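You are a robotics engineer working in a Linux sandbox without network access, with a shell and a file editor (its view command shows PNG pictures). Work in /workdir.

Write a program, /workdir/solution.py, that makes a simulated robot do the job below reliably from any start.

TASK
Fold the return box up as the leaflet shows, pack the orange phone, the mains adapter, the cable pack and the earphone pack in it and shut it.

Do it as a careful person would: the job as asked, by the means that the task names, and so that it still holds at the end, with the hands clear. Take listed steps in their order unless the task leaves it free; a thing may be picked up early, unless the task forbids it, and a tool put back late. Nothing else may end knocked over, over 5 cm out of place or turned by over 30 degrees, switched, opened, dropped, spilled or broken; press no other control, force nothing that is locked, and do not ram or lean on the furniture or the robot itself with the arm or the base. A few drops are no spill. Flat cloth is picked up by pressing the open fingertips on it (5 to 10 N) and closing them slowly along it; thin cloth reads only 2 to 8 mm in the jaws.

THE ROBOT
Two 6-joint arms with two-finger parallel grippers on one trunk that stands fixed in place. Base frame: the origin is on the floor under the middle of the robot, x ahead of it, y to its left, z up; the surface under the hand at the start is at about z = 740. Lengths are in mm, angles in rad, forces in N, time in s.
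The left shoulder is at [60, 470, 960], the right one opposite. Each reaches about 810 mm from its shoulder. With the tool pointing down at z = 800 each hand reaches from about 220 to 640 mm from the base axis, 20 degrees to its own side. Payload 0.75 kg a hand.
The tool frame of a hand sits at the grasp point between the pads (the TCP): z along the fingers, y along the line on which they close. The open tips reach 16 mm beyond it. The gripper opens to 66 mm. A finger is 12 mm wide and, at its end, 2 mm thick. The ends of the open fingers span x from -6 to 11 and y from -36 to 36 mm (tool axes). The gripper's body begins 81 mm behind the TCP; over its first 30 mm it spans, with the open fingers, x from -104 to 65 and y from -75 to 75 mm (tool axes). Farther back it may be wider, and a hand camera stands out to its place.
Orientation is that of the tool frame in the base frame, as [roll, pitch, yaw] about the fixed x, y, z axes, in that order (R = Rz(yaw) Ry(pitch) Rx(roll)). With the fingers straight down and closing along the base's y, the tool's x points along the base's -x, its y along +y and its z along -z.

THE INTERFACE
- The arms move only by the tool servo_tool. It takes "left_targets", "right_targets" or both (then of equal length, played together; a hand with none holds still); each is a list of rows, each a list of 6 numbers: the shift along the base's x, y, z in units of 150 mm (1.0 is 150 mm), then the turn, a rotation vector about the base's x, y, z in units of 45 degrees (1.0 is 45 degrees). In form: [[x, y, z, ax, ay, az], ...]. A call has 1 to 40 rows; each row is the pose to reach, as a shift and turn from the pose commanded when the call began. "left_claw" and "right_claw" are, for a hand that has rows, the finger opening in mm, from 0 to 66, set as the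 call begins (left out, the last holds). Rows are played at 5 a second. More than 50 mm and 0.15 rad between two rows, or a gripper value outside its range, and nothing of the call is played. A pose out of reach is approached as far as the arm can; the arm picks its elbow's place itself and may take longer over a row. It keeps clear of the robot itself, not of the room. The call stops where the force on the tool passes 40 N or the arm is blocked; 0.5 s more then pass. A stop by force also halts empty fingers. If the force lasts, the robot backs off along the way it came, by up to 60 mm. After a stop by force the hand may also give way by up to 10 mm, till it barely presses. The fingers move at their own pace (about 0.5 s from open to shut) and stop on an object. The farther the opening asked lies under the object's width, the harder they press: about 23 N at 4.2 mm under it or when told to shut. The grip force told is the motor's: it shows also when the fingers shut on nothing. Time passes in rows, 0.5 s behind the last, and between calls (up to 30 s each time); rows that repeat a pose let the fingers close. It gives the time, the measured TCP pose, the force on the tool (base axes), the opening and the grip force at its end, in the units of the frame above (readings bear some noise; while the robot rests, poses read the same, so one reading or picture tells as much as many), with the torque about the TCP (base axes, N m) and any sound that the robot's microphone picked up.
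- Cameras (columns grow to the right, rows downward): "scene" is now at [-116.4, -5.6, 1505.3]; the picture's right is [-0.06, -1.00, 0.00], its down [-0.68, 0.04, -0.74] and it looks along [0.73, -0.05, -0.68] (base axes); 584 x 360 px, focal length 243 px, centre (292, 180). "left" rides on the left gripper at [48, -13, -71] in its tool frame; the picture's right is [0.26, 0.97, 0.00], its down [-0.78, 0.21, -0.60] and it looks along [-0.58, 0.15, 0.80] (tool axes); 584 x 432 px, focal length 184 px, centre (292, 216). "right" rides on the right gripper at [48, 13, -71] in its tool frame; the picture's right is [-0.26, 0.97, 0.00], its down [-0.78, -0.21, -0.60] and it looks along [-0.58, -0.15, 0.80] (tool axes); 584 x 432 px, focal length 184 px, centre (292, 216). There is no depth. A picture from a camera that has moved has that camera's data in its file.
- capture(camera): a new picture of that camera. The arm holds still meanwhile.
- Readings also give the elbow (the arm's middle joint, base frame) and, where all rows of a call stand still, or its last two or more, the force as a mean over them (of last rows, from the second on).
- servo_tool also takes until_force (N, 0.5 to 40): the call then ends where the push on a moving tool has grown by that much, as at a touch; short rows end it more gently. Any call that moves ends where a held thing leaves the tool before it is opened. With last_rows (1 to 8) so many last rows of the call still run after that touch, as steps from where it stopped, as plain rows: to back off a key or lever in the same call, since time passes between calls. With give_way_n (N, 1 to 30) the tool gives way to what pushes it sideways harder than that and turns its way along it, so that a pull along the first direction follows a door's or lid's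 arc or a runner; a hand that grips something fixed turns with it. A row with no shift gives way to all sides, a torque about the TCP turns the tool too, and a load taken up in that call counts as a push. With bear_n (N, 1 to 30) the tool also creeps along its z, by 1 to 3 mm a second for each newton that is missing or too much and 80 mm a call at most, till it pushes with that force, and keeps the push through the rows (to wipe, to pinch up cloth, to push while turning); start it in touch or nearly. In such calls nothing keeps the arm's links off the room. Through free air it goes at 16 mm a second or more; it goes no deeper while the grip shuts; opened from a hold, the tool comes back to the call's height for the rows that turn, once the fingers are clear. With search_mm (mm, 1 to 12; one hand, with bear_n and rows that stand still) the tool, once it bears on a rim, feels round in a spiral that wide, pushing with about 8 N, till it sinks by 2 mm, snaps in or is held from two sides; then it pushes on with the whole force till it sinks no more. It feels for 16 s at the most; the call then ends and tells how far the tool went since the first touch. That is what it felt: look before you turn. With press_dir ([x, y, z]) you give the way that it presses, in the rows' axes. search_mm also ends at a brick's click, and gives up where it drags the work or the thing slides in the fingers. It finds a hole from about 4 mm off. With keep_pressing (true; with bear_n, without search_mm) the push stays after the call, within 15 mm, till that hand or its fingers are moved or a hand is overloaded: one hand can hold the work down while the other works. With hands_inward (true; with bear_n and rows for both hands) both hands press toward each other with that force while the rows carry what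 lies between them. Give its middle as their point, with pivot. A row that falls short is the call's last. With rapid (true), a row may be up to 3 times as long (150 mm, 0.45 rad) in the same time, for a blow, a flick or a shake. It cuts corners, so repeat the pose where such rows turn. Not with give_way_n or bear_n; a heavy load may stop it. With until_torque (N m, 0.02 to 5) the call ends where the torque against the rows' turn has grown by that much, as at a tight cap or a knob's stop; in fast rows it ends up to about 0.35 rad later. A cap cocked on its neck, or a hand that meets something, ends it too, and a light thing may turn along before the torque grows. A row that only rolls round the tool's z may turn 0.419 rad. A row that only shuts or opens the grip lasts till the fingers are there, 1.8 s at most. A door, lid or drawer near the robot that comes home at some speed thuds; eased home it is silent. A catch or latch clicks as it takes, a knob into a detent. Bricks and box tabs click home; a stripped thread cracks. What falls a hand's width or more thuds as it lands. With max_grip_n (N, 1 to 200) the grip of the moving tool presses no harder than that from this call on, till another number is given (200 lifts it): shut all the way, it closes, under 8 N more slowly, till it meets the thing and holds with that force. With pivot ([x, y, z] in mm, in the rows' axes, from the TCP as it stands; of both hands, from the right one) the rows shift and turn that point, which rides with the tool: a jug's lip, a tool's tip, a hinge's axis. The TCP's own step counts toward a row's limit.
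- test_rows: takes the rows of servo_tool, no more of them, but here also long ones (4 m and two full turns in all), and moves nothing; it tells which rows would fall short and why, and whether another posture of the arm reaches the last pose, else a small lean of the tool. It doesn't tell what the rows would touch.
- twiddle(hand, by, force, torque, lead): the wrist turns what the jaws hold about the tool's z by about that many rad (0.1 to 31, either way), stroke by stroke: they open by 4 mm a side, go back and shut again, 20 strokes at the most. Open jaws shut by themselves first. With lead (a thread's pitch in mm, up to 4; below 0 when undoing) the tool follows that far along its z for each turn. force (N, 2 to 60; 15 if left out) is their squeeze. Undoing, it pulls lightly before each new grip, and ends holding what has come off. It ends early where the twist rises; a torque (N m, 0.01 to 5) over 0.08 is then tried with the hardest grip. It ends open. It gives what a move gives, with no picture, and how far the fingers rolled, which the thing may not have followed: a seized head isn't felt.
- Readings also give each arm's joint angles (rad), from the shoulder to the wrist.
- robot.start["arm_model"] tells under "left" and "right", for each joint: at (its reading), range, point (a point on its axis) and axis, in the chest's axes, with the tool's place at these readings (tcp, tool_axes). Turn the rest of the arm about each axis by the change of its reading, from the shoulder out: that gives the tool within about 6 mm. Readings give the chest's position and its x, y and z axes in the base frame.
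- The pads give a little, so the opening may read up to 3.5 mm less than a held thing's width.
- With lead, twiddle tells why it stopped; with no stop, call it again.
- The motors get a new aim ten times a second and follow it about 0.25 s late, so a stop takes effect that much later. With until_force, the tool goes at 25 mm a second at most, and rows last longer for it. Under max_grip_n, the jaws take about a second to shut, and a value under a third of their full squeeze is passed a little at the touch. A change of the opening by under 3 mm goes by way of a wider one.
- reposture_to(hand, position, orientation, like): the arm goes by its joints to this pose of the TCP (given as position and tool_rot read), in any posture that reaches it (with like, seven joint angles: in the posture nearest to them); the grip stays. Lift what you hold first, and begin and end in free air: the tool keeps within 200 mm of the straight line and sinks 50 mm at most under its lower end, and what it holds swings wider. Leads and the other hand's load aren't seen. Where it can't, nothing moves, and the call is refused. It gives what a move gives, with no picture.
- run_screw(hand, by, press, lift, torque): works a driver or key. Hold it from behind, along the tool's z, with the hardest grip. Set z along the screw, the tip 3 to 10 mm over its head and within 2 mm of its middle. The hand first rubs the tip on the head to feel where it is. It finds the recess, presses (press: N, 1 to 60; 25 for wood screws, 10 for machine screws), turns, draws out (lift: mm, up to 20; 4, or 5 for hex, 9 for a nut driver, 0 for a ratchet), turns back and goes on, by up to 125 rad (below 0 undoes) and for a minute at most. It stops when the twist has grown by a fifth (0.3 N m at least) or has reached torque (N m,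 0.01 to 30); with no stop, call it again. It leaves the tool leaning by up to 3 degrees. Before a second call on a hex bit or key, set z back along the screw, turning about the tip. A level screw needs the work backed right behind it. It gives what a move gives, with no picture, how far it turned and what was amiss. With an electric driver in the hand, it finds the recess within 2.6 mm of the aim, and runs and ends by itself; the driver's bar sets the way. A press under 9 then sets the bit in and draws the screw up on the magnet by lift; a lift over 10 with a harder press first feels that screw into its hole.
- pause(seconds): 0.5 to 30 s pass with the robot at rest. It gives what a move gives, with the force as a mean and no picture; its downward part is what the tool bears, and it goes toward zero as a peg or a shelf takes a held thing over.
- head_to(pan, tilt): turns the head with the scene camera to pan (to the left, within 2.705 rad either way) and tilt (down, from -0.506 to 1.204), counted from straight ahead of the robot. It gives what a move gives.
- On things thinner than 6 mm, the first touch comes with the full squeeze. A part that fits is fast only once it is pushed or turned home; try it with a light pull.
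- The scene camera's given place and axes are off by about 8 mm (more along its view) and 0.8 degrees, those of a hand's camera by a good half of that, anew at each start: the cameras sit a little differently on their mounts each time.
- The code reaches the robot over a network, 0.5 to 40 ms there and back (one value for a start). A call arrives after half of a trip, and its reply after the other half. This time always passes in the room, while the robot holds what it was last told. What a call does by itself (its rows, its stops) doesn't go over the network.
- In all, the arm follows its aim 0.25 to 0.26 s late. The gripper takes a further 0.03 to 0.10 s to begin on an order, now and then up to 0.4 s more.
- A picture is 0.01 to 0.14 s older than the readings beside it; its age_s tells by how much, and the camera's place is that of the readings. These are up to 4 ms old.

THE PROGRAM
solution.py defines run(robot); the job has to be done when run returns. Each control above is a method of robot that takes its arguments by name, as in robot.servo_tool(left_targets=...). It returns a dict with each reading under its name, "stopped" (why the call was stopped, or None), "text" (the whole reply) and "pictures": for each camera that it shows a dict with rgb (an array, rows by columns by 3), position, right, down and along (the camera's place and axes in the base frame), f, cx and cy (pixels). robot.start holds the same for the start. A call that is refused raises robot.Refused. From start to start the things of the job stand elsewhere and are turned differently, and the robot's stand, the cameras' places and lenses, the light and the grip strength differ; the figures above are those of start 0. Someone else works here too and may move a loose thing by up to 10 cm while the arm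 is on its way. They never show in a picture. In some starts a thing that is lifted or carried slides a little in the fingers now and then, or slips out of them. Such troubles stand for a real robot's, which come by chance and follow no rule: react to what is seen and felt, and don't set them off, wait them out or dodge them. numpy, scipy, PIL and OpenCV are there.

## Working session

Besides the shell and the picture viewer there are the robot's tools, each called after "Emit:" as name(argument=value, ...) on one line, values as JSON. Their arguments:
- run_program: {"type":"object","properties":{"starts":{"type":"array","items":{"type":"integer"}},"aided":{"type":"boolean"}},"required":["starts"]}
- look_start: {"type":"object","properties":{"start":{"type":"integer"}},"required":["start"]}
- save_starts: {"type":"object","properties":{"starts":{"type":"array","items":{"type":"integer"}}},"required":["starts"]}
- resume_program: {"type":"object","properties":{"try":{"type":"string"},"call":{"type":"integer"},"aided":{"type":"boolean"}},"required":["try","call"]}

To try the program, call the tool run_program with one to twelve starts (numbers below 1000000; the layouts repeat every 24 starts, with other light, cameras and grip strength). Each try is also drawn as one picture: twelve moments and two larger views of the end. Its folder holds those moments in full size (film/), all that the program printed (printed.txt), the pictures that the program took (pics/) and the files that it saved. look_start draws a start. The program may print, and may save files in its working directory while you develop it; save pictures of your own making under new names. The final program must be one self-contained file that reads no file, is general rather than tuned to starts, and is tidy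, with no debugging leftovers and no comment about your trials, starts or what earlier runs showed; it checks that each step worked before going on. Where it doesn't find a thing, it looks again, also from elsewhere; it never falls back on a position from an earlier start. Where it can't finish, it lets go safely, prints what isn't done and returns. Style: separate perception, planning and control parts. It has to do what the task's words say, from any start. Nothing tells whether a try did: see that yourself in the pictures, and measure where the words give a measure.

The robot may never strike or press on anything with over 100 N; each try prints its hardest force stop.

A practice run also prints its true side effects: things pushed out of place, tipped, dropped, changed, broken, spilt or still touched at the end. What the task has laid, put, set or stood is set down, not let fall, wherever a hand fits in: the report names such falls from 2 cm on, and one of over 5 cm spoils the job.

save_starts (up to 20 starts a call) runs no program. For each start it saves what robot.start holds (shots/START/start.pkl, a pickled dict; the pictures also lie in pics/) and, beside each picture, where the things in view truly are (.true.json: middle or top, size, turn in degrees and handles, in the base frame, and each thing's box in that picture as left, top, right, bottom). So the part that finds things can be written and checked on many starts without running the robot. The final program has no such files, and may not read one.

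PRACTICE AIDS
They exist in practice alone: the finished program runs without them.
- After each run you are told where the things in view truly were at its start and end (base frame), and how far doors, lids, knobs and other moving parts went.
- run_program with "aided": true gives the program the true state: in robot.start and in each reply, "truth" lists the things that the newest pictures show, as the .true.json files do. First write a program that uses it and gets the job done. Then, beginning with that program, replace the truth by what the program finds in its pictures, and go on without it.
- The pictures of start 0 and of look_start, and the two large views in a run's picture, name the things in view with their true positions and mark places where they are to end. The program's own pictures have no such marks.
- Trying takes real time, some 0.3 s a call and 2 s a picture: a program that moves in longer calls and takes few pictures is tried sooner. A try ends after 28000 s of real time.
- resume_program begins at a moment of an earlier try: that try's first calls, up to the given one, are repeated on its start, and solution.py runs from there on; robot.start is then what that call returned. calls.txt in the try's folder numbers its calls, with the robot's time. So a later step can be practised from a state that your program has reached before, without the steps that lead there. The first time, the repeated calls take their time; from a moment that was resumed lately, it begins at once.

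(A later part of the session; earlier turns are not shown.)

```bash
cd /workdir && ls && ls src runs && wc -l src/*.py solution.py && cat src/kin.py src/ctl.py
```

```text
boxposes.pkl
cal.pkl
cal1.py
cal2.py
dry.py
ident.py
ident2.py
ident3.py
ident4.py
last.sh
pics
runs
shots
show.py
solution.py
src
start0
v
runs:
003_start0
004_start0
004_start1
005_start0
006_start0
007_start0
008_start0
009_start0
010_start0
011_start0
012_start0
013_start0
014_start0
015_start0
016_start0
017_start0
018_start0
019_start0
020_start0
021_start0

src:
__pycache__
blank.py
clash.py
ctl.py
dev.py
kin.py
model0.py
plan.py
plot.py
rec.py
   73 src/blank.py
   23 src/clash.py
  201 src/ctl.py
   32 src/dev.py
  105 src/kin.py
   53 src/model0.py
   97 src/plan.py
   22 src/plot.py
   24 src/rec.py
   66 solution.py
  696 total
import numpy as np
from scipy.spatial.transform import Rotation

HANDS = ("left", "right")
UP = np.array([0.0, 0.0, 1.0])


def unit(v):
    v = np.asarray(v, float)
    return v / np.linalg.norm(v)


def skew(v):
    return np.array([[0, -v[2], v[1]], [v[2], 0, -v[0]], [-v[1], v[0], 0]], float)


def rot(vec):
    """Rotation matrix of a rotation vector."""
    angle = float(np.sqrt(vec[0] ** 2 + vec[1] ** 2 + vec[2] ** 2))
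    if angle < 1e-12:
        return np.eye(3)
    k = skew(np.asarray(vec, float) / angle)
    return np.eye(3) + np.sin(angle) * k + (1 - np.cos(angle)) * k @ k


def rotvec(matrix):
    return Rotation.from_matrix(matrix).as_rotvec()


def frame(axes=None, origin=(0, 0, 0)):
    out = np.eye(4)
    if axes is not None:
        out[:3, :3] = axes
    out[:3, 3] = origin
    return out


def inverse(pose):
    return frame(pose[:3, :3].T, -pose[:3, :3].T @ pose[:3, 3])


def apply(pose, points):
    return np.asarray(points, float) @ pose[:3, :3].T + pose[:3, 3]


def turn_about(point, vec):
    axes = rot(vec)
    return frame(axes, np.asarray(point, float) - axes @ point)


def difference(goal, pose):
    """Shift and turn (base axes) that lead from pose to goal."""
    return np.r_[goal[:3, 3] - pose[:3, 3], rotvec(goal[:3, :3] @ pose[:3, :3].T)]


def displaced(pose, step):
    return frame(rot(step[3:]) @ pose[:3, :3], pose[:3, 3] + step[:3])


def read_pose(reply, hand):
    axes = Rotation.from_euler("xyz", reply[hand + "_tool_rot"]).as_matrix()
    return frame(axes, reply[hand + "_position"])


class Chain:
    """Kinematics of one arm, built from the arm model that the robot tells."""

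    def __init__(self, start, hand):
        model = start["arm_model"][hand]
        chest = frame(np.array(start["chest axes"]).T, start["chest position"])
        self.used = [i for i, (lo, hi) in enumerate(model["range"]) if hi > lo]
        self.zero = np.array(model["at"])[self.used]
        self.limits = np.array(model["range"])[self.used]
        self.points = apply(chest, np.array(model["point"])[self.used])
        self.axes = np.array([unit(chest[:3, :3] @ model["axis"][i]) for i in self.used])
        tool = Rotation.from_matrix(np.array(model["tool_axes"]).T).as_matrix()
        self.tool = chest @ frame(tool, model["tcp"])

    def forward(self, q, links=None):
        """Tool pose and Jacobian (mm and rad for each rad of the joints)."""
        pose, points, axes = np.eye(4), [], []
        for point, axis, angle in zip(self.points, self.axes, q - self.zero):
            points.append(apply(pose, point))
            axes.append(pose[:3, :3] @ axis)
            pose = pose @ turn_about(point, axis * angle)
        pose = pose @ self.tool
        points, axes = np.array(points), np.array(axes)
        if links is not None:
            links.extend([points, axes])
        return pose, np.vstack([np.cross(axes, pose[:3, 3] - points).T, axes.T])

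    def solve(self, goal, q):
        """Joint angles for a tool pose, near q, and what is left of the error in mm."""
        q = np.array(q, float)
        scale = np.array([1, 1, 1, 200, 200, 200.0])
        for _ in range(40):
            pose, jac = self.forward(q)
            error = difference(goal, pose) * scale
            if np.linalg.norm(error) < 0.02:
                break
            jac = jac * scale[:, None]
            step = np.linalg.solve(jac.T @ jac + 20 * np.eye(6), jac.T @ error)
            step *= min(1.0, 0.4 / np.abs(step).max())
            q = np.clip(q + step, self.limits[:, 0], self.limits[:, 1])
        return q, float(np.linalg.norm(error))
from kin import *

ROW_UNITS = np.array([150.0] * 3 + [np.pi / 4] * 3)
STIFFNESS = np.array([140.0, 380.0, 320.0, 20.0, 55.0, 15.0])


class Arm:
    """One soft arm: what it reads, what it was told, and how far it trails."""

    def __init__(self, start, hand):
        self.hand = hand
        self.chain = Chain(start, hand)
        self.offsets = np.zeros(6)
        self.q = self.chain.zero.copy()
        self.read(start)
        self.slip = np.zeros(6)
        self.contact = np.array([4.0, 0.0, 16.0])
        self.trail = np.r_[np.zeros(6), np.ones(6), 2.9, 1.5, 10.0, 10.0]
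        self.doubt = np.diag(np.r_[[4.0] * 3, [0.01] * 3, [0.5, 0.2, 0.3, 0.6, 0.6, 0.6], 0.8, 1.5, 15, 15] ** 2)
        self.told = self.command(self.q, self.slip)
        self.goal = self.pose()
        self.push = np.zeros(3)
        self.free = True

    def read(self, reply):
        h = self.hand
        self.q, _ = self.chain.solve(read_pose(reply, h), np.array(reply[h + "_joint angles"])[self.chain.used])
        self.opening = reply[h + "_gripper_width"]
        self.force = np.array(reply[h + "_contact_force"])

    def pose(self):
        """Best estimate of where the tool truly is."""
        return self.chain.forward(self.q + self.offsets)[0]

    def compliance(self):
        """How far the tool gives way, in mm for each newton."""
        jac = self.chain.forward(self.q)[1][:3]
        return jac @ np.diag(1e-3 / STIFFNESS) @ jac.T

    def weight_torques(self, q):
        links = []
        tool, jac = self.chain.forward(q, links)
        points, axes = links
        masses = ((0.8, (points[1] + points[2]) / 2, 1), (0.7, (points[2] + points[4]) / 2, 3),
                  (0.2, points[4], 4), (0.75, apply(tool, [-5, 0, -110]), 5))
        torques = np.zeros(6)
        for mass, centre, last in masses:
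            torques[:last + 1] -= 9.81e-3 * mass * np.cross(axes, centre - points)[:last + 1, 2]
        return torques, tool, jac

    def lead_terms(self, q, slip):
        """How the command must lead the joints at q, as a linear map of the trail figures."""
        torques, tool, jac = self.weight_torques(q)
        friction = np.array([3, 6, 3, 4, 5, 4]) + np.array([0, 2, 1.7, 0, 0, 0]) * np.abs(torques)
        joints = np.c_[np.diag(friction * slip), -np.diag(torques)[:, 1:5]] * 1e-3
        return joints, tool, jac

    def command(self, q, slip, push=np.zeros(3)):
        """The pose to tell so that the joints come to q and the tool presses with push."""
        joints, tool, jac = self.lead_terms(q, slip)
        wrench = np.r_[push, np.cross(tool[:3, :3] @ self.contact, push)]
        lead = joints @ self.trail[6:] + jac.T @ wrench * 1e-3 / STIFFNESS
        return displaced(self.chain.forward(q + lead)[0], self.trail[:6])

    def learn(self, moved):
        """Refine the trail figures from a move that ended in free air."""
        joints, _, jac = self.lead_terms(self.q, self.slip)
        terms = np.c_[np.eye(6), jac @ joints]
        error = difference(self.told, self.command(self.q, self.slip))
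        band = np.array([3, 16, 9, 4, 5, 4]) * 1e-3
        loose = np.where(np.abs(moved) > 0.02, 0.15, 1.0) * band
        noise = jac @ np.diag(loose ** 2) @ jac.T + np.diag(np.r_[[0.5] * 3, [0.004] * 3] ** 2)
        self.doubt[:6, :6] += np.diag(np.r_[[0.4] * 3, [0.001] * 3] ** 2)
        gain = self.doubt @ terms.T @ np.linalg.inv(terms @ self.doubt @ terms.T + noise)
        self.trail += gain @ error
        self.doubt -= gain @ terms @ self.doubt

    def settle(self):
        """Take the place where the tool rests as its goal."""
        self.goal = frame(self.goal[:3, :3], self.pose()[:3, 3])

    def lose_track(self):
        """After a stop the commanded pose is the measured one."""
        self.slip[:] = 0
        self.told = self.chain.forward(self.q)[0]
        self.doubt[:6, :6] += np.diag(np.r_[[5.0] * 3, [0.01] * 3] ** 2)
        self.goal = self.pose()


def line(start, goal, speed=30.0):
    """Poses from start to goal, one for each row, speed in mm a row."""
    step = difference(goal, start)
    count = int(max(np.linalg.norm(step[:3]) / speed, np.linalg.norm(step[3:]) / min(0.11, speed / 100))) + 1
    return [displaced(start, step * (i + 1) / count) for i in range(count)]


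class OutOfReach(Exception):
    pass


class Arms:
    """Plays paths of true tool poses on both arms."""

    def __init__(self, robot):
        self.robot = robot
        self.arm = {h: Arm(robot.start, h) for h in HANDS}
        self.reply = robot.start

    def __getitem__(self, hand):
        return self.arm[hand]

    def follow(self, paths, claws=None, push=None, touch=(), rest=1, **extras):
        """Play the paths together. Hands in touch, or with a push, end against something."""
        push = push or {}
        count = max([len(p) for p in paths.values()] + [1]) + rest
        commands, moved = {}, {}
        for hand in paths:
            arm = self.arm[hand]
            path = list(paths[hand]) or [arm.goal]
            path += [path[-1]] * (count - len(path))
            pushes = np.atleast_2d(np.array(push.get(hand, np.zeros(3)), float))
            q, slip, commands[hand] = arm.q.copy(), arm.slip.copy(), []
            if not arm.free:
                q = arm.chain.solve(arm.goal, q + arm.offsets)[0] - arm.offsets
            marks = q.copy()
            for i, pose in enumerate(path):
                solved, miss = arm.chain.solve(pose, q + arm.offsets)
                if miss > 1.0:
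                    raise OutOfReach(f"{hand} hand at {pose[:3, 3].round()}")
                change = solved - arm.offsets - q
                marks = np.where(change * slip < 0, q, marks)
                slip = np.clip(slip + change / 0.002, -1, 1)
                q = q + change
                wanted = pushes[min(i, len(pushes) - 1)]
                force = wanted if i else (arm.push + wanted) / 2 if count > 1 else wanted
                commands[hand].append(arm.command(q, slip, force))
            moved[hand] = (q - marks, slip, path[-1], wanted)
        stopped = self.play(commands, claws or {}, extras)
        for hand, (travel, slip, goal, wanted) in moved.items():
            arm = self.arm[hand]
            if stopped:
                arm.lose_track()
                arm.push, arm.free = np.zeros(3), False
                continue
            arm.slip, arm.goal, arm.push = slip, goal, wanted
            arm.free = hand not in touch and not wanted.any()
            if arm.free:
                arm.learn(travel)
        return stopped

    def play(self, commands, claws, extras):
        for hand in commands:
            commands[hand] = [self.arm[hand].told] + commands[hand]
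        dense = {hand: [] for hand in commands}
        for i in range(1, len(next(iter(commands.values())))):
            steps = {h: difference(c[i], c[i - 1]) for h, c in commands.items()}
            parts = int(max(max(np.linalg.norm(s[:3]) / 49, np.linalg.norm(s[3:]) / 0.147) for s in steps.values())) + 1
            for hand, step in steps.items():
                dense[hand] += [displaced(commands[hand][i - 1], step * (k + 1) / parts) for k in range(parts)]
        first = 0
        while first < len(next(iter(dense.values()))):
            call, count = dict(extras), 40
            for hand, poses in dense.items():
                turns = [np.linalg.norm(difference(p, self.arm[hand].told)[3:]) for p in poses[first:first + 40]]
                count = min([count] + [i for i, turn in enumerate(turns) if turn > 2.6])
            for hand, poses in dense.items():
                arm, chunk = self.arm[hand], poses[first:first + count]
                call[hand + "_targets"] = [(difference(p, arm.told) / ROW_UNITS).tolist() for p in chunk]
                arm.told = chunk[-1]
                if hand in claws and first == 0:
                    call[hand + "_claw"] = float(claws[hand])
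            self.reply = self.robot.servo_tool(**call)
            for arm in self.arm.values():
                arm.read(self.reply)
            if self.reply["stopped"] or "out of reach" in self.reply["text"]:
                return self.reply["stopped"] or "out of reach"
            first += count
        return None

    def go(self, goals, speed=30.0, **options):
        return self.follow({h: line(self.arm[h].goal, g, speed) for h, g in goals.items()}, **options)

    def touch_down(self, hands, depth=25.0):
        """Lower the hands in short steps until each rests on something; tell which do."""
        first = {h: self.arm[h].goal[2, 3] for h in hands}
        steps = {h: float(np.clip(3.5 / np.linalg.inv(self.arm[h].compliance())[2, 2], 1.2, 3.0)) for h in hands}
        moving, landed, lags = list(hands), [], {h: [] for h in hands}
        while moving:
            self.follow({h: [displaced(self.arm[h].goal, np.r_[-steps[h] * UP, 0, 0, 0])] for h in moving},
                        touch=moving, rest=0)
            for hand in list(moving):
                arm = self.arm[hand]
                lags[hand].append((arm.pose()[2, 3] - arm.goal[2, 3], arm.force[2]))
                lag, force = np.array(lags[hand]).T
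                if len(lag) > 2 and lag[-1] - lag[-3] > 1.4 * steps[hand] and force[-1] > 9.5:
                    landed.append(hand)
                if hand in landed or first[hand] - arm.goal[2, 3] > depth:
                    moving.remove(hand)
        for hand in landed:
            self.arm[hand].settle()
        return landed
```

```bash
cd /workdir && cat src/blank.py src/plan.py src/clash.py src/dev.py src/rec.py
```

```text
from kin import *

TABLE_Z = 740.0
HALF_CARD = 1.5
CREASE_RATE = 1.85      # N mm for each rad and each mm of crease
CREASE_KEEPS = 0.6      # the part of a held fold that stays
CREASE_PLAY = 15.0      # degrees that a crease bends without taking a set
EX, EY = np.eye(3)[:2]
SIDES = {"near": 1, "far": -1}


class Panel:
    """One panel of the blank, in the flat blank's frame: x to the near side, y to the lid."""

    def __init__(self, parent, hinge, outward, outline):
        self.parent = parent
        self.hinge = np.array([*hinge, 0.0])
        self.outward = np.array([*outward, 0.0])
        self.axis = np.cross(self.outward, UP)
        self.outline = np.array(outline, float)
        corners = np.c_[self.outline, np.zeros(len(outline))] - self.hinge
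        self.length = float((corners @ self.outward).max())
        self.width = float(np.ptp(corners @ self.axis))


def both_halves(half):
    return half + [(-x, y) for x, y in reversed(half)]


def cut_blank():
    panels = {
        "base": Panel(None, (0, 0), (0, 1), both_halves([(99, -74), (99, 74)])),
        "front wall": Panel("base", (0, -74), (0, -1), both_halves([(100.5, -123), (100.5, -74)])),
        "wall top": Panel("front wall", (0, -123), (0, -1), both_halves([(96.5, -130), (96.5, -123)])),
        "inner wall": Panel("wall top", (0, -130), (0, -1), both_halves([(94, -176.3), (96.5, -130)])),
        "back wall": Panel("base", (0, 74), (0, 1), both_halves([(99, 74), (99, 123)])),
        "lid": Panel("back wall", (0, 123), (0, 1), both_halves([(94.5, 123), (94.5, 261)])),
        "flap": Panel("lid", (0, 261), (0, 1), both_halves([(89.5, 261), (78.5, 301)])),
    }
    parts = {
        "side": ("base", (99, 0), (1, 0), [(99, -70.75), (148.6, -70.75), (148.6, 70.75), (99, 70.75)]),
        "front ear": ("side", (124, -70.75), (0, -1),
                      [(102.3, -129.7), (136.5, -129.7), (147, -109), (147, -70.75), (102.3, -70.75)]),
        "back ear": ("side", (124, 70.75), (0, 1),
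                     [(102.3, 70.75), (147, 70.75), (147, 107.5), (136.5, 126.7), (102.3, 126.7)]),
        "wing": ("lid", (94.5, 192), (1, 0), [(94.5, 129.5), (103, 132), (111, 137.5), (118, 145), (124, 153.5),
                                              (136, 174), (136, 238.5), (94.5, 254)]),
    }
    for side, sign in SIDES.items():
        for name, (parent, hinge, outward, outline) in parts.items():
            flip = np.array([sign, 1])
            parent = f"{side} side" if parent == "side" else parent
            panels[f"{side} {name}"] = Panel(parent, flip * hinge, flip * outward, (flip * np.array(outline))[::sign])
    return panels


PANELS = cut_blank()


def folded(angles):
    """For each panel, the frame that takes its flat points to where the angles (degrees) put them."""
    frames = {"base": np.eye(4)}
    for name, panel in PANELS.items():
        if panel.parent:
            turn = panel.axis * np.radians(angles.get(name, 0.0))
            frames[name] = frames[panel.parent] @ turn_about(panel.hinge, turn)
    return frames


def crease_torque(name, angle, rest):
    """N mm that it takes to bring a crease to this angle."""
    bend = np.clip(angle - rest, 0, max(CREASE_PLAY, 0.45 * angle))
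    return CREASE_RATE * PANELS[name].width * np.radians(bend)
from blank import *

SHOULDERS = {"left": np.array([60.0, 470.0, 960.0]), "right": np.array([60.0, -470.0, 960.0])}
TIP_Z, TIP_X, TIP_HALF_WIDTH = 16.0, 4.0, 5.0
PAD_SPLAY = 4.5
WIDE = 66.0


class Stance:
    """A fingertip's place, the hand's lean and its push, all in the blank's frame.

    lean gives the degrees by which the hand leans toward x and toward y; the fingers close at right
    angles to across. With finger, tip is the pad's end of the finger that lies in that direction.
    """

    def __init__(self, tip, lean, across, finger=None, opening=0.0, push=(0, 0, 0), lowest=False):
        self.tip, self.lean, self.across = np.array(tip, float), np.array(lean, float), np.array(across, float)
        self.finger, self.opening, self.push, self.lowest = finger, opening, np.array(push, float), lowest

    def but(self, shift=(0, 0, 0), **changes):
        other = Stance(**{**vars(self), **changes})
        other.tip = other.tip + shift
        return other

    def pose(self, place, hand):
        """The tool's pose in the base frame, with the blank's frame at place."""
        axes, tip = place[:3, :3], apply(place, self.tip)
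        z = -unit(axes @ np.r_[np.tan(np.radians(self.lean)), 1.0])
        y = unit(np.cross(z, axes @ self.across))
        if (axes @ self.across)[:2] @ (SHOULDERS[hand] - tip)[:2] < 0:
            y = -y
        x = np.cross(y, z)
        point = np.array([TIP_X, 0.0, TIP_Z])
        if self.lowest:
            point[0] -= TIP_HALF_WIDTH * np.sign(x[2])
        if self.finger is not None:
            point[1] = self.opening / 2 * np.sign(y @ axes @ self.finger)
        tool = np.c_[x, y, z]
        return frame(tool, tip - tool @ point)


def lean_of(outward, ramp, along):
    """Lean of a hand that tips outward by ramp and, about its closing line, by the vector along."""
    return outward[:2] * ramp + np.degrees(np.arctan(np.tan(np.radians(along)) / np.cos(np.radians(ramp))))


def hold_stance(x, y, lean, press=0.0):
    """Both open fingertips on a flat panel."""
    return Stance((x, y, HALF_CARD), lean, EY, opening=WIDE, push=-press * UP, lowest=True)


def edge_stance(name, shift, angle, margin, ramp, along, push=(0, 0, 0), reach=None):
    """The outer finger's pad behind the free edge of a panel whose parent lies flat, margin past its tip."""
    panel, a = PANELS[name], np.radians(angle)
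    radial = np.cos(a) * panel.outward + np.sin(a) * UP
    behind = np.sin(a) * panel.outward - np.cos(a) * UP
    edge = panel.hinge + shift + (reach or panel.length) * radial + HALF_CARD * behind
    slope = np.radians(ramp + PAD_SPLAY)
    pad = np.sin(slope) * panel.outward + np.cos(slope) * UP
    tip = edge - margin * (pad if a + slope < np.pi / 2 else radial)
    return Stance(tip, lean_of(panel.outward, ramp, np.array(along, float)), panel.axis, panel.outward, WIDE, push, True)


def prise_stances(name, shift, along, top, margin=0.0, squeeze=8.0):
    """Raise a flat panel by the pad's hold on its edge, while the other finger keeps its parent down."""
    panel, stances = PANELS[name], []
    for angle in np.arange(3.0, top + 1, 3.0):
        rise = (panel.length - 1) * np.sin(np.radians(angle)) - margin - 2 * HALF_CARD
        ramp = -min(np.degrees(np.arcsin(rise / WIDE)), 20.0)
        push = -panel.outward * squeeze - UP * min(3.0, 1 + angle / 7)
        stances.append(edge_stance(name, shift, angle, margin, ramp, along(ramp), push, panel.length - 1))
    return stances


def sweep_stances(name, shift, along, rest, top, ramp=0.0):
    """Push a raised panel on from its rest angle to top."""
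    panel, stances = PANELS[name], []
    for angle in np.r_[np.arange(rest - 6, top - 2, 6.0), top]:
        margin = min(10.0, panel.length * np.sin(np.radians(rest)) - 4)
        a = np.radians(angle)
        push = (np.cos(a) * UP - np.sin(a) * panel.outward) * crease_torque(name, angle, rest) / (panel.length - margin)
        stances.append(edge_stance(name, shift, angle, margin, ramp, along, push))
    return stances


def ear_stances(name, angles, top, lean):
    """The shut fingers swing an ear inward about its upright crease."""
    panel, side = PANELS[name], PANELS[name].parent
    sign, rest, stances = np.sign(panel.hinge[0]), angles[name], []
    spot = np.array([sign * 126.0, panel.hinge[1], 0.0]) + panel.outward * 44
    for angle in np.r_[rest - 14, np.arange(rest - 4, top - 3, 8.0), top]:
        force = crease_torque(name, angle, rest) / 44
        give = np.degrees(force * np.cos(np.radians(angle)) * 40 / (CREASE_RATE * PANELS[side].width))
        place = folded({**angles, name: angle, side: angles[side] + give})[name]
        normal = place[:3, 2]
        stances.append(Stance(apply(place, spot) - normal * 11, lean, EY, push=normal * force))
    return stances
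from plan import *
import cv2
def boxpts(x,y,z,n=12):
    g=[np.linspace(a,b,max(2,int(abs(b-a)/n)+1)) for a,b in (x,y,z)]
    return np.array(np.meshgrid(*g)).reshape(3,-1).T
BODY=np.r_[boxpts((-40,25),(-75,75),(-111,-81)),boxpts((-104,-40),(-30,30),(-155,-100)),boxpts((25,66),(-35,35),(-108,-72)),boxpts((-30,30),(-35,35),(-200,-111))]
def fingers(w,top=16):
    P=[]
    for z in np.arange(top,-75,-4):
        t=np.interp(z,[-70,-40,-20,-5,16],[29,22.5,14,8,2]); x0=np.interp(z,[-62,-40,16],[-32,-23,-1]); x1=np.interp(z,[-62,-40,16],[30,19,9]); g=(16-z)*.078
        for s in(1,-1):
            for y in(g,max(t,g+2)): P+=[(x,s*(w/2+y),z) for x in np.linspace(x0,x1,4)]
    return np.array(P)
def panel_gap(pts,angles):
    best=(1e9,'')
    for n,F in folded(angles).items():
        p=apply(inverse(F),pts); poly=PANELS[n].outline.astype('f4'); lo,hi=poly.min(0),poly.max(0)
        d=np.linalg.norm(np.c_[np.maximum(np.maximum(lo-p[:,:2],p[:,:2]-hi),0),p[:,2]],axis=1).min()-1.5
        best=min(best,(round(d),n))
    return best
def hand_gap(T1,w1,T2,w2):
    from scipy.spatial import cKDTree
    return cKDTree(apply(T1,np.r_[BODY,fingers(w1)])).query(apply(T2,np.r_[BODY,fingers(w2)]))[0].min()
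from ctl import *
from rec import Rec
import pickle
np.set_printoptions(precision=1,suppress=True,linewidth=200)
DOWN=np.diag([-1.,1,-1])
TIP=frame(None,[2,0,16])
def az(h,p): return np.arctan2(p[1]-(470 if h=='left' else -470),p[0]-60)
def tool(p,heading,tilt,roll=0,tip=(2,0,16)):
    R=rot([0,0,heading])@rot([0,-np.radians(tilt),0])@rot([0,0,np.radians(roll)])@DOWN
    return frame(R,np.array(p,float)-R@np.array(tip,float))
def wrap(main):
    def run(robot):
        robot=Rec(robot)
        try: main(robot)
        finally: robot.save()
    return run
OFF0={'left':np.radians([-0.44,0.2,-0.4,0.69,1.08,-1.54]),'right':np.radians([-0.09,0.66,-0.8,-1.08,1.4,-2.02])}
import builtins
def say(*a):
    with open('out.txt','a') as f: builtins.print(*a,file=f)
SHORT={'right front ear':'RFE','left front ear':'LFE','right back ear':'RBE','left back ear':'LBE','right side':'RS','left side':'LS','front wall':'FW','wall top':'WT','inner wall':'IW','back wall':'BW','lid':'LID','lid flap':'FLAP','right lid wing':'RW','left lid wing':'LW'}
def truth(r): return {t['name']:t for t in r.get('truth',[])}
def angles(r): return {SHORT[n[11:]]:t['now'] for n,t in truth(r).items() if 'now' in t and n[11:] in SHORT}
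def boxpose(r):
    b=truth(r)['return box']; return frame(rot([0,0,np.radians(b['yaw'])]),[*b['centre'][:2],741.5])
def state(r):
    b=truth(r).get('return box',{}); return f"box {b.get('centre')} {b.get('yaw')} t{b.get('tilt')} ".replace('.0','')+' '.join(f'{k}{v:.0f}' for k,v in sorted(angles(r).items()) if abs(v)>.5)
def wedge(p,heading,tilt,roll,w=66):
    T=tool(p,heading,tilt,roll); s=-1 if T[2,1]>0 else 1
    return tool(p,heading,tilt,roll,(4,s*(w/2+1),16))
def arc(B,piv,out,a,r): 
    a=np.radians(a); return apply(B,np.array([*piv,0])+r*(np.cos(a)*np.array([*out,0])+np.sin(a)*UP))
import pickle, os, glob, numpy as np
class Rec:
    """Logs all calls; if /workdir/resume.txt says 'run n', the first n calls are answered from that run's log."""
    def __init__(s, robot):
        s.r=robot; s.start=robot.start; s.Refused=robot.Refused; s.n=0; s.old=[]
        if os.path.exists('/workdir/resume.txt'):
            run,n=open('/workdir/resume.txt').read().split()
            log=[l for l in pickle.load(open(glob.glob('/workdir/runs/'+run+'*')[0]+'/log.pkl','rb')) if l[0]!='note']
            s.start=log[0][2]; s.old=log[1:int(n)+1]
        s.log=[('start',{},s.strip(s.start))]
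    def strip(s,r):
        r=dict(r)
        if r.get('pictures'): r['pictures']={c:dict(p) for c,p in r['pictures'].items()}
        return r
    def __getattr__(s,name):
        f=getattr(s.r,name)
        def call(**kw):
            if s.n<len(s.old):
                assert s.old[s.n][0]==name,(s.n,name); kw,r=s.old[s.n][1:]
            else: r=f(**kw)
            s.n+=1; s.log.append((name,kw,s.strip(r))); return r
        return call
    def note(s,tag,val): s.log.append(('note',tag,val))
    def save(s): pickle.dump(s.log,open('log.pkl','wb'))
```

```bash
cd /workdir && cat solution.py src/model0.py dry.py show.py last.sh; ls runs/021_start0 runs/021_start0/*/ | head -60; cat runs/021_start0/out.txt | tail -40
```

```text
import sys; sys.path.insert(0,'/workdir/src')
from dev import *
@wrap
def run(robot):
    A=Arms(robot)
    for h in HANDS: A[h].offsets=OFF0[h]; A[h].goal=A[h].pose()
    B=frame(rot([0,0,np.radians(165.3)]),[408,26,741.5])
    def rep(t):
        say(t,*[f"{h[0]} {apply(inverse(B)@A[h].pose(),A[h].contact)} F {(B[:3,:3].T@A[h].force).round()}" for h in HANDS],(A.reply['stopped'] or '')[:30],state(A.reply))
    X,Y=B[:3,0],B[:3,1]
    S={'left':1,'right':-1}; R={}
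    for h,hd,t in (('left',-104.7,25),('right',75.3,44)):
        R[h]=tool([0,0,0],np.radians(hd),t)[:3,:3]
        A[h].contact=np.array([9,np.sign(R[h][:,1]@X*S[h])*33,16])
    dz={h:0 for h in HANDS}
    def G(h,x,z,roll=-7):
        Q=rot(-Y*np.radians(roll*S[h]))@rot(X*np.radians(.55*max(roll+5,0)*(h=='right')))@R[h]
        return frame(Q,apply(B,[S[h]*x,-8*S[h],z+dz[h]])-Q@A[h].contact)
    def T(h,t,m):
        a=np.radians(t); e=np.array([99+48.6*np.cos(a)+1.5*np.sin(a),48.6*np.sin(a)-1.5*np.cos(a)])
        roll=min(np.degrees(np.arcsin((e[1]-m-1.5)/66)),np.interp(t,[35,65],[20,0])); r=np.radians(roll-4.5)
        return G(h,*(e+m*np.array([np.sin(r),-np.cos(r)])),roll)
    def F(h,t,N): return -S[h]*X*N-UP*np.interp(t,[0,15],[1,3])
    A.go({h:G(h,154,80) for h in HANDS}); A.go({h:G(h,154,22) for h in HANDS},speed=12)
    t0=0
    for top,N in ((20,9),(32,9),(50,8)):
        A.go({h:G(h,154,6) for h in HANDS},speed=6)
        L=A.touch_down(HANDS,depth=18)
        for h in L: dz[h]+=A[h].pose()[2,3]-G(h,154,-1.5)[2,3]
        m=min(49.6*np.sin(np.radians(t0)),10); ns=[1,2,4,N]
        A.follow({h:[G(h,x,-1.5) for x in np.linspace(152.5,99+48.6*np.cos(np.radians(t0)),4)] for h in HANDS},push={h:[-S[h]*X*n-UP*2 for n in ns] for h in HANDS}); rep('in')
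        for ts in np.array_split(np.arange(t0+3,top+1,3),3):
            A.follow({h:[T(h,t,m) for t in ts] for h in HANDS},push={h:[F(h,t,N) for t in ts] for h in HANDS},rest=0); rep(int(ts[-1]))
        ts=np.arange(top-4,max(top-25,0),-4)
        A.follow({h:[T(h,t,m) for t in ts] for h in HANDS},touch=HANDS)
        A.go({h:G(h,155,14) for h in HANDS},speed=6); rep('rel')
        an=angles(A.reply); t0=min(an.get('LS',0),an.get('RS',0))
    robot.capture(camera='scene')
    if t0<15: return
    B=boxpose(A.reply); X,Y=B[:3,0],B[:3,1]
    H=lambda z:tool(apply(B,[-45,20,z]),np.radians(75.3),45,0,(9,0,16))
    A.go({'right':G('right',150,70)}); A.go({'right':H(70)}); A.go({'right':H(10)},speed=10); A.touch_down(['right'])
    def U(t):
        a=np.radians(t); e=np.array([99+49.6*np.cos(a)+1.5*np.sin(a),49.6*np.sin(a)-1.5*np.cos(a)])
        return G('left',*(e-10*(np.array([.08,1]) if t<85 else np.array([np.cos(a),np.sin(a)]))),0)
    def FU(t): a=np.radians(t); return 5*(-X*np.sin(a)+UP*np.cos(a))
    last=t0
    for top in (70,90,105,120):
        ts=np.arange(max(last-25,t0),top+1,5)
        A.follow({'left':[U(t) for t in ts],'right':[]},push={'left':[FU(t) for t in ts],'right':-16*UP+X*3},rest=2); rep(f'top{top}')
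        A.follow({'left':[U(t) for t in np.arange(top,max(top-56,t0),-5)]},touch=['left']); last=top
        say('back',angles(A.reply).get('RS'),angles(robot.pause(seconds=5)).get('RS'),A['left'].force.round())
    def cycle(top,wait):
        ts=np.arange(60,top+1,5)
        A.follow({'left':[U(t) for t in ts],'right':[]},push={'left':[FU(t) for t in ts],'right':-16*UP+X*3},rest=2); r=A.reply; f0=B[:3,:3].T@A['left'].force
        if wait: r=robot.pause(seconds=wait)
        A.follow({'left':[U(t) for t in np.arange(top,40,-5)]},touch=['left'])
        say('cycle',top,wait,angles(r).get('RS'),f0,B[:3,:3].T@r['left_contact_force'],'->',angles(A.reply).get('RS'))
    say('----')
    cycle(120,0); cycle(120,0); cycle(120,10); cycle(120,30); cycle(120,0)
    for low in (35,8):
        A.go({'left':G('left',135,70,0)}); A.go({'left':G('left',90,70,0)}); A.go({'left':G('left',92,38,0)},speed=10)
        ts=np.arange(85,low-1,-7)
        A.follow({'left':[G('left',99+40*np.cos(np.radians(t))-5*np.sin(np.radians(t)),40*np.sin(np.radians(t))+2,0) for t in ts]},touch=['left'],rest=3); rep('open')
        A.follow({'left':[G('left',99+40*np.cos(np.radians(t))-5*np.sin(np.radians(t)),40*np.sin(np.radians(t))+2,0) for t in list(ts[::-1])+[95]]}); rep('rel')
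    say(angles(robot.pause(seconds=30)).get('RS'),angles(robot.pause(seconds=30)))
from kin import *
import cv2
def mirror(p): return [(-x,y) for x,y in p][::-1]
def sym(p): return p+mirror(p)
HALF=[(0,-176.3),(38,-176.3),(39,-179.5),(70,-179.5),(71,-176.3),(94,-176.3),(96.5,-130),(96.5,-123),(100.5,-123),(100.5,-122),(102.3,-129.7),(136.5,-129.7),(147,-109),(147,-70.75),(148.6,-70.75),(148.6,70.75),(147,70.75),(147,107.5),(136.5,126.7),(130,126.7),(123,126.7),(116,126.7),(109,126.7),(102.3,126.7),(94.5,129.5),(103,132),(111,137.5),(118,145),(124,153.5),(136,174),(136,238.5),(94.5,254),(94.5,261),(89.5,261),(78.5,301),(0,301)]
def samples(poly,step=4):
    P=[];N=[]
    poly=np.array(poly,float)
    for a,b in zip(poly,np.roll(poly,-1,0)):
        L=np.linalg.norm(b-a)
        if L<9: continue
        d=(b-a)/L
        for t in np.linspace(3,L-3,max(2,int(L/step))): P.append(a+d*t);N.append([d[1],-d[0]])
    return np.array(P),np.array(N)
def cam_pose(p): return frame(Rotation.from_matrix(np.c_[p['right'],p['down'],p['along']]).as_matrix(),p['position'])
def proj(C,p,W):
    c=apply(inverse(C),W); return np.c_[p['f']*c[:,0]/c[:,2]+p['cx']-.5,p['f']*c[:,1]/c[:,2]+p['cy']-.5],c[:,2]
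def samp(im,uv): return cv2.remap(im,uv[...,0].astype('f4'),uv[...,1].astype('f4'),cv2.INTER_LINEAR,borderMode=cv2.BORDER_REPLICATE)
CRE=[((-99,y),(99,y)) for y in(74,123,261)]+[((x,-70),(x,70)) for x in(-99,99)]+[((s*103,y),(s*146,y)) for s in(1,-1) for y in(70.75,-70.75)]+[((x,130),(x,244)) for x in(-94.5,94.5)]+[((-33,-74),(33,-74))]
def fit(p,B,C=None,ranges=(25,16,10,6,4,3,3),verbose=False,fitf=False):
    p=dict(p)
    C0=cam_pose(p); C=C0.copy() if C is None else C
    rgb=p['rgb'].astype('f4'); card=rgb[...,0]-rgb[...,2]; lum=rgb.mean(2)
    dark=cv2.dilate((cv2.GaussianBlur(lum,(0,0),1)<62).astype('u1'),np.ones((5,5),'u1')).astype('f4')
    P,N=samples(sym(HALF)); CP=np.concatenate([np.linspace(a,b,int(np.hypot(*np.subtract(a,b))/5))[1:-1] for a,b in CRE]); CN=np.concatenate([[unit([b[1]-a[1],a[0]-b[0]])]*(int(np.hypot(*np.subtract(a,b))/5)-2) for a,b in CRE])
    ne=len(P); P=np.r_[P,CP]; N=np.r_[N,CN]; iscre=np.arange(len(P))>=ne
    for r in ranges:
        eye=apply(inverse(B),C[:3,3])
        z=np.where((((eye[:2]-P)*N).sum(1)>0)&~iscre,0,3.)
        W=apply(B,np.c_[P,z]); Tn=np.c_[-N[:,1],N[:,0],0*z]@B[:3,:3].T; Nn=np.c_[N,0*z]@B[:3,:3].T
        uv,d=proj(C,p,W); t=proj(C,p,W+Tn)[0]-uv; n=np.c_[t[:,1],-t[:,0]]; n/=np.linalg.norm(n,axis=1)[:,None]
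        n*=np.sign(((proj(C,p,W+Nn)[0]-uv)*n).sum(1))[:,None]
        ok=(d>20)&(uv>4).all(1)&(uv[:,0]<lum.shape[1]-5)&(uv[:,1]<lum.shape[0]-5)
        s=np.arange(-r-2,r+2.01,.5); G=uv[:,None]+s[None,:,None]*n[:,None]
        pr=samp(card,G); g=pr[:,:-4]-pr[:,4:]
        pl=samp(cv2.GaussianBlur(lum,(0,0),.8),G); gl=(np.roll(pl,6,1)+np.roll(pl,-6,1)-2*pl)[:,2:-2]*3; gl[:,:4]=0; gl[:,-4:]=0
        g=np.where(iscre[:,None],gl if r<=6 else 0*gl,g)
        g=g*(samp(dark,G)[:,2:-2]<.1)
        k=np.clip(g.argmax(1),1,g.shape[1]-2); i=np.arange(len(k)); a,b,c=g[i,k-1],g[i,k],g[i,k+1]
        off=s[k+2]+.5*np.clip(.5*(a-c)/np.minimum(a-2*b+c,-1e-6),-1,1)
        ok&=(b>np.where(iscre,14,22))&(a>0)&(c>0)
        if ok.sum()<15: return None,0,9,p
        T=(uv+off[:,None]*n)[ok]; nn=n[ok]; Wk=W[ok]
        for it in range(4):
            def res(x):
                q=dict(p); q['f']=p['f']+x[6]*fitf
                return ((proj(displaced(C,x[:6]),q,Wk)[0]-T)*nn).sum(1)
            e=res(np.zeros(7)); h=np.array([.1]*3+[1e-4]*3+[.1]); J=np.array([(res(np.eye(7)[j]*h[j])-e)/h[j] for j in range(7)]).T
            w=1/(1+(e/max(.6,r/5))**2)
            Pr=np.diag(1/np.array([15]*3+[.06]*3+[5])**2)
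            x=np.linalg.solve(J.T@(J*w[:,None])+Pr,-J.T@(w*e)-Pr@np.r_[difference(C,C0),0]); C=displaced(C,x[:6]); p['f']+=x[6]*fitf
    p['cov']=np.linalg.inv(J.T@(J*w[:,None])+Pr)
    return C,int((abs(e)<1).sum()),float(np.median(abs(e))),p
import sys,pickle,runpy,os,json; sys.path.insert(0,'/workdir/src')
from kin import *; import ctl
np.set_printoptions(precision=2,suppress=True,linewidth=200)
class Fake:
    class Refused(Exception): pass
    def __init__(s,start):
        s.start=start; s.r=dict(start); s.arm={h:ctl.Arm(start,h) for h in HANDS}; s.n=0
        s.cmd={h:s.arm[h].told for h in HANDS}; s.q={h:s.arm[h].q for h in HANDS}; s.lo={h:[] for h in HANDS}
    def servo_tool(s,**k):
        s.n+=1; r=dict(s.r); r['stopped']=None
        for h in HANDS:
            if h+'_targets' not in k: continue
            c0=s.cmd[h]; a=s.arm[h]; rows=k[h+'_targets']; assert 1<=len(rows)<=40
            for row in rows:
                s.cmd[h]=displaced(c0,np.array(row)*ctl.ROW_UNITS); s.q[h],_=a.chain.solve(s.cmd[h],s.q[h]); s.lo[h].append(s.q[h])
            q=s.q[h]+a.weight_torques(s.q[h])[0]*np.array([0,2.9,1.5,10,10,0])*1e-3
            P=a.chain.forward(q)[0]; r[h+'_position']=list(P[:3,3]); r[h+'_tool_rot']=list(Rotation.from_matrix(P[:3,:3]).as_euler('xyz')); r[h+'_joint angles']=list(np.insert(q,2,0))
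            if h+'_claw' in k: r[h+'_gripper_width']=k[h+'_claw']
        s.r=r; return r
    def capture(s,camera): return s.r
    def pause(s,seconds): return s.r
    def head_to(s,**k): return s.r
if __name__=='__main__':
    n=sys.argv[1]; st=pickle.load(open(f'/workdir/shots/{n}/start.pkl','rb')) if n.isdigit() else pickle.load(open(n,'rb'))[0][2]
    if n.isdigit(): st['truth']=json.load(open(f'/workdir/shots/{n}/pics/000_scene.true.json'))['things']
    os.makedirs('/tmp/dry',exist_ok=True); os.chdir('/tmp/dry'); open('out.txt','w'); f=Fake(st)
    try: runpy.run_path('/workdir/solution.py')['run'](f)
    finally:
        for h in HANDS:
            if f.lo[h]: Q=np.array(f.lo[h]); print(h,'min',Q.min(0),'max',Q.max(0),'last',Q[-1],'minabs q4',np.abs(Q[:,4]).min().round(2))
        print(f.n,'calls')
import sys,pickle,os,glob; sys.path.insert(0,'/workdir/src')
from plot import *
# show.py run cols scale idx...   (scene pictures are cropped and doubled)
if os.path.exists('/workdir/v/a.png'): os.remove('/workdir/v/a.png')
run=sorted(glob.glob('/workdir/runs/*'))[-1] if sys.argv[1]=='-' else glob.glob('/workdir/runs/'+sys.argv[1]+'*')[0]
log=pickle.load(open(run+'/log.pkl','rb')); caps=[(a['camera'],r['pictures'][a['camera']]['rgb'][...,::-1]) for n,a,r in log if n=='capture']
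sc=float(sys.argv[3]); ims=[]
for i in ([int(x) for x in sys.argv[4:]] or range(len(caps))):
    c,im=caps[i]
    if c=='scene': im=cv2.resize(im[100:316,150:442],(584,432),interpolation=cv2.INTER_CUBIC)
    im=(255*(im/255.)**0.8).astype('uint8')
    im=cv2.resize(im,None,fx=sc,fy=sc,interpolation=cv2.INTER_AREA if sc<1 else cv2.INTER_CUBIC); cv2.putText(im,f'{i} {c}',(5,18),0,.6,(0,255,255),2); ims.append(im)
grid(ims,int(sys.argv[2]))
#!/bin/bash
ls -d /workdir/runs/* | sort | tail -1
runs/021_start0:
calls.txt
film
film.png
log.pkl
out.txt
printed.txt
solution.py

runs/021_start0/film/:
00_0s.png
01_17s.png
02_27s.png
03_45s.png
04_62s.png
05_76s.png
06_93s.png
07_104s.png
08_128s.png
09_184s.png
10_206s.png
11_277s.png
in l [149.8  -8.5  -2.5] F [ 25. -10.  13.] r [-142.4    7.6   -0.8] F [-21. -11.  -7.]  box [405, 26, 742] 165 t0 
6 l [146.2  -7.6   0.9] F [23. -6.  8.] r [-146.1   11.6    1.8] F [-21.  -9.  -7.]  box [408, 22, 741] 165 t0 LS4 RS4
12 l [145.5  -7.8   6. ] F [23. -8.  9.] r [-146.2   11.8    6.5] F [-22.  -9.  -6.]  box [408, 22, 741] 165 t0 LS10 RS10
18 l [144.   -8.1  10.6] F [24. -8.  9.] r [-145.4   13.5   11.2] F [-22. -11.  -6.]  box [408, 21, 741] 164 t0 LS15 RS16
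rel l [154.3  -7.7  13.1] F [-9.  7. -6.] r [-155.1    8.2   13.6] F [11. 12.  4.]  box [410, 23, 741] 165 t0 
in l [150.2  -7.5  -2.5] F [ 28. -11.  15.] r [-141.9    9.2   -1. ] F [-22. -11.  -6.]  box [404, 23, 742] 165 t0 
12 l [146.   -8.2   5.7] F [23. -6.  6.] r [-145.3   13.1    6.7] F [-22.  -9.  -6.]  box [407, 21, 741] 164 t0 LS10 RS10
21 l [144.1  -8.1  13.5] F [23. -7.  9.] r [-144.1   13.    13.6] F [-21. -11.  -5.]  box [407, 20, 741] 164 t0 LS18 RS20
30 l [140.4  -7.8  20.5] F [24. -8. 10.] r [-142.6   12.1   21.6] F [-20. -11.  -4.]  box [408, 21, 741] 165 t0 LS28 RS29
rel l [154.6  -6.4  13.5] F [-9.  6. -6.] r [-155.1    8.1   12.9] F [11. 11.  4.]  box [412, 20, 742] 165 t0 LS7 RS8
in l [149.5  -8.1  -2.5] F [24. -9. 13.] r [-141.     4.6    1.6] F [-20. -12.  -7.]  box [403, 20, 741] 166 t0 LS11 RS8
21 l [144.9  -7.4   7.3] F [23. -7.  9.] r [-144.2   10.9    9.4] F [-19. -10.  -5.]  box [406, 15, 741] 165 t0 LS20 RS21
36 l [140.1  -7.7  19.4] F [23. -7.  9.] r [-140.1   11.7   21. ] F [-17. -12.  -4.]  box [406, 15, 741] 165 t0 LS35 RS36
48 l [125.1 -11.7  28.2] F [-6.  7. -3.] r [-124.     4.7   36. ] F [-10.  -8.  -1.]  box [413, 18, 741] 165 t0 LS70 RS50
rel l [155.7  -9.   13.3] F [-10.   6.  -5.] r [-155.1    7.5   12.9] F [11. 11.  4.]  box [405, 17, 742] 166 t0 LS32 RS16
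top70 l [110.9  -4.6  37.5] F [14. -5.  4.] r [-80.8  18.2   1. ] F [ 1.  5. 14.]  box [407, 17, 741] 166 t0 LS32 RS75
back 35.9 35.9 [ 2. -2.  2.]
top90 l [96.8 -8.7 37.7] F [15. -6.  3.] r [-80.8  17.9   1.1] F [-1.  3. 14.]  box [407, 18, 741] 166 t0 LS32 RS92
back 45.9 45.9 [ 3. -3.  4.]
top105 l [85.4 -7.8 36.4] F [14. -5.  4.] r [-80.6  17.7   1. ] F [-1.  1. 14.]  box [407, 18, 741] 166 t0 LS32 RS109
back 55.2 55.2 [ 8. -9. -5.]
top120 l [74.7 -9.4 33.6] F [11. -3.  5.] r [-80.6  17.6   1. ] F [-1.  2. 14.]  box [407, 18, 741] 166 t0 LS32 RS125
back 64.2 64.1 [ 8. -9. -5.]
----
cycle 120 0 123.8 [13.7 -5.4  3.7] [13.7 -5.4  3.7] -> 67.4
cycle 120 0 123.4 [14.9 -4.8  2.6] [14.9 -4.8  2.6] -> 69.2
cycle 120 10 127.9 [13.7 -6.9  3.1] [ 7.  -2.9  2.9] -> 75.5
cycle 120 30 128.5 [13.1 -5.5  3.2] [ 3.3 -0.5  2.4] -> 76.1
cycle 120 0 126.8 [14.1 -7.   4.2] [14.1 -7.   4.2] -> 76.1
open l [124.1  -7.7  26.9] F [-7.  5. -0.] r [-79.9  17.3   1.1] F [-2.  1. 14.]  box [407, 18, 741] 166 t0 LS32 RS42
rel l [90.3 -9.  39.7] F [11. -7.  2.] r [-79.9  17.3   1.1] F [-2.  1. 15.]  box [407, 18, 741] 166 t0 LS32 RS61
open l [135.5  -8.8   6.5] F [-5.  2.  5.] r [-79.8  17.3   1.1] F [-1.  1. 14.]  box [406, 18, 741] 166 t0 LS32 RS10
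rel l [91.3 -9.3 38.6] F [12. -7.  2.] r [-79.8  17.1   1.1] F [-1.  1. 15.]  box [406, 18, 741] 166 t0 LS32 RS33
32.8 {'LS': 31.8, 'RS': 32.9, 'BW': 0.1, 'LBE': 0.0, 'RFE': -0.0, 'FW': 0.0, 'RBE': -0.0, 'WT': -0.0, 'LFE': -0.0, 'IW': -0.0}
```

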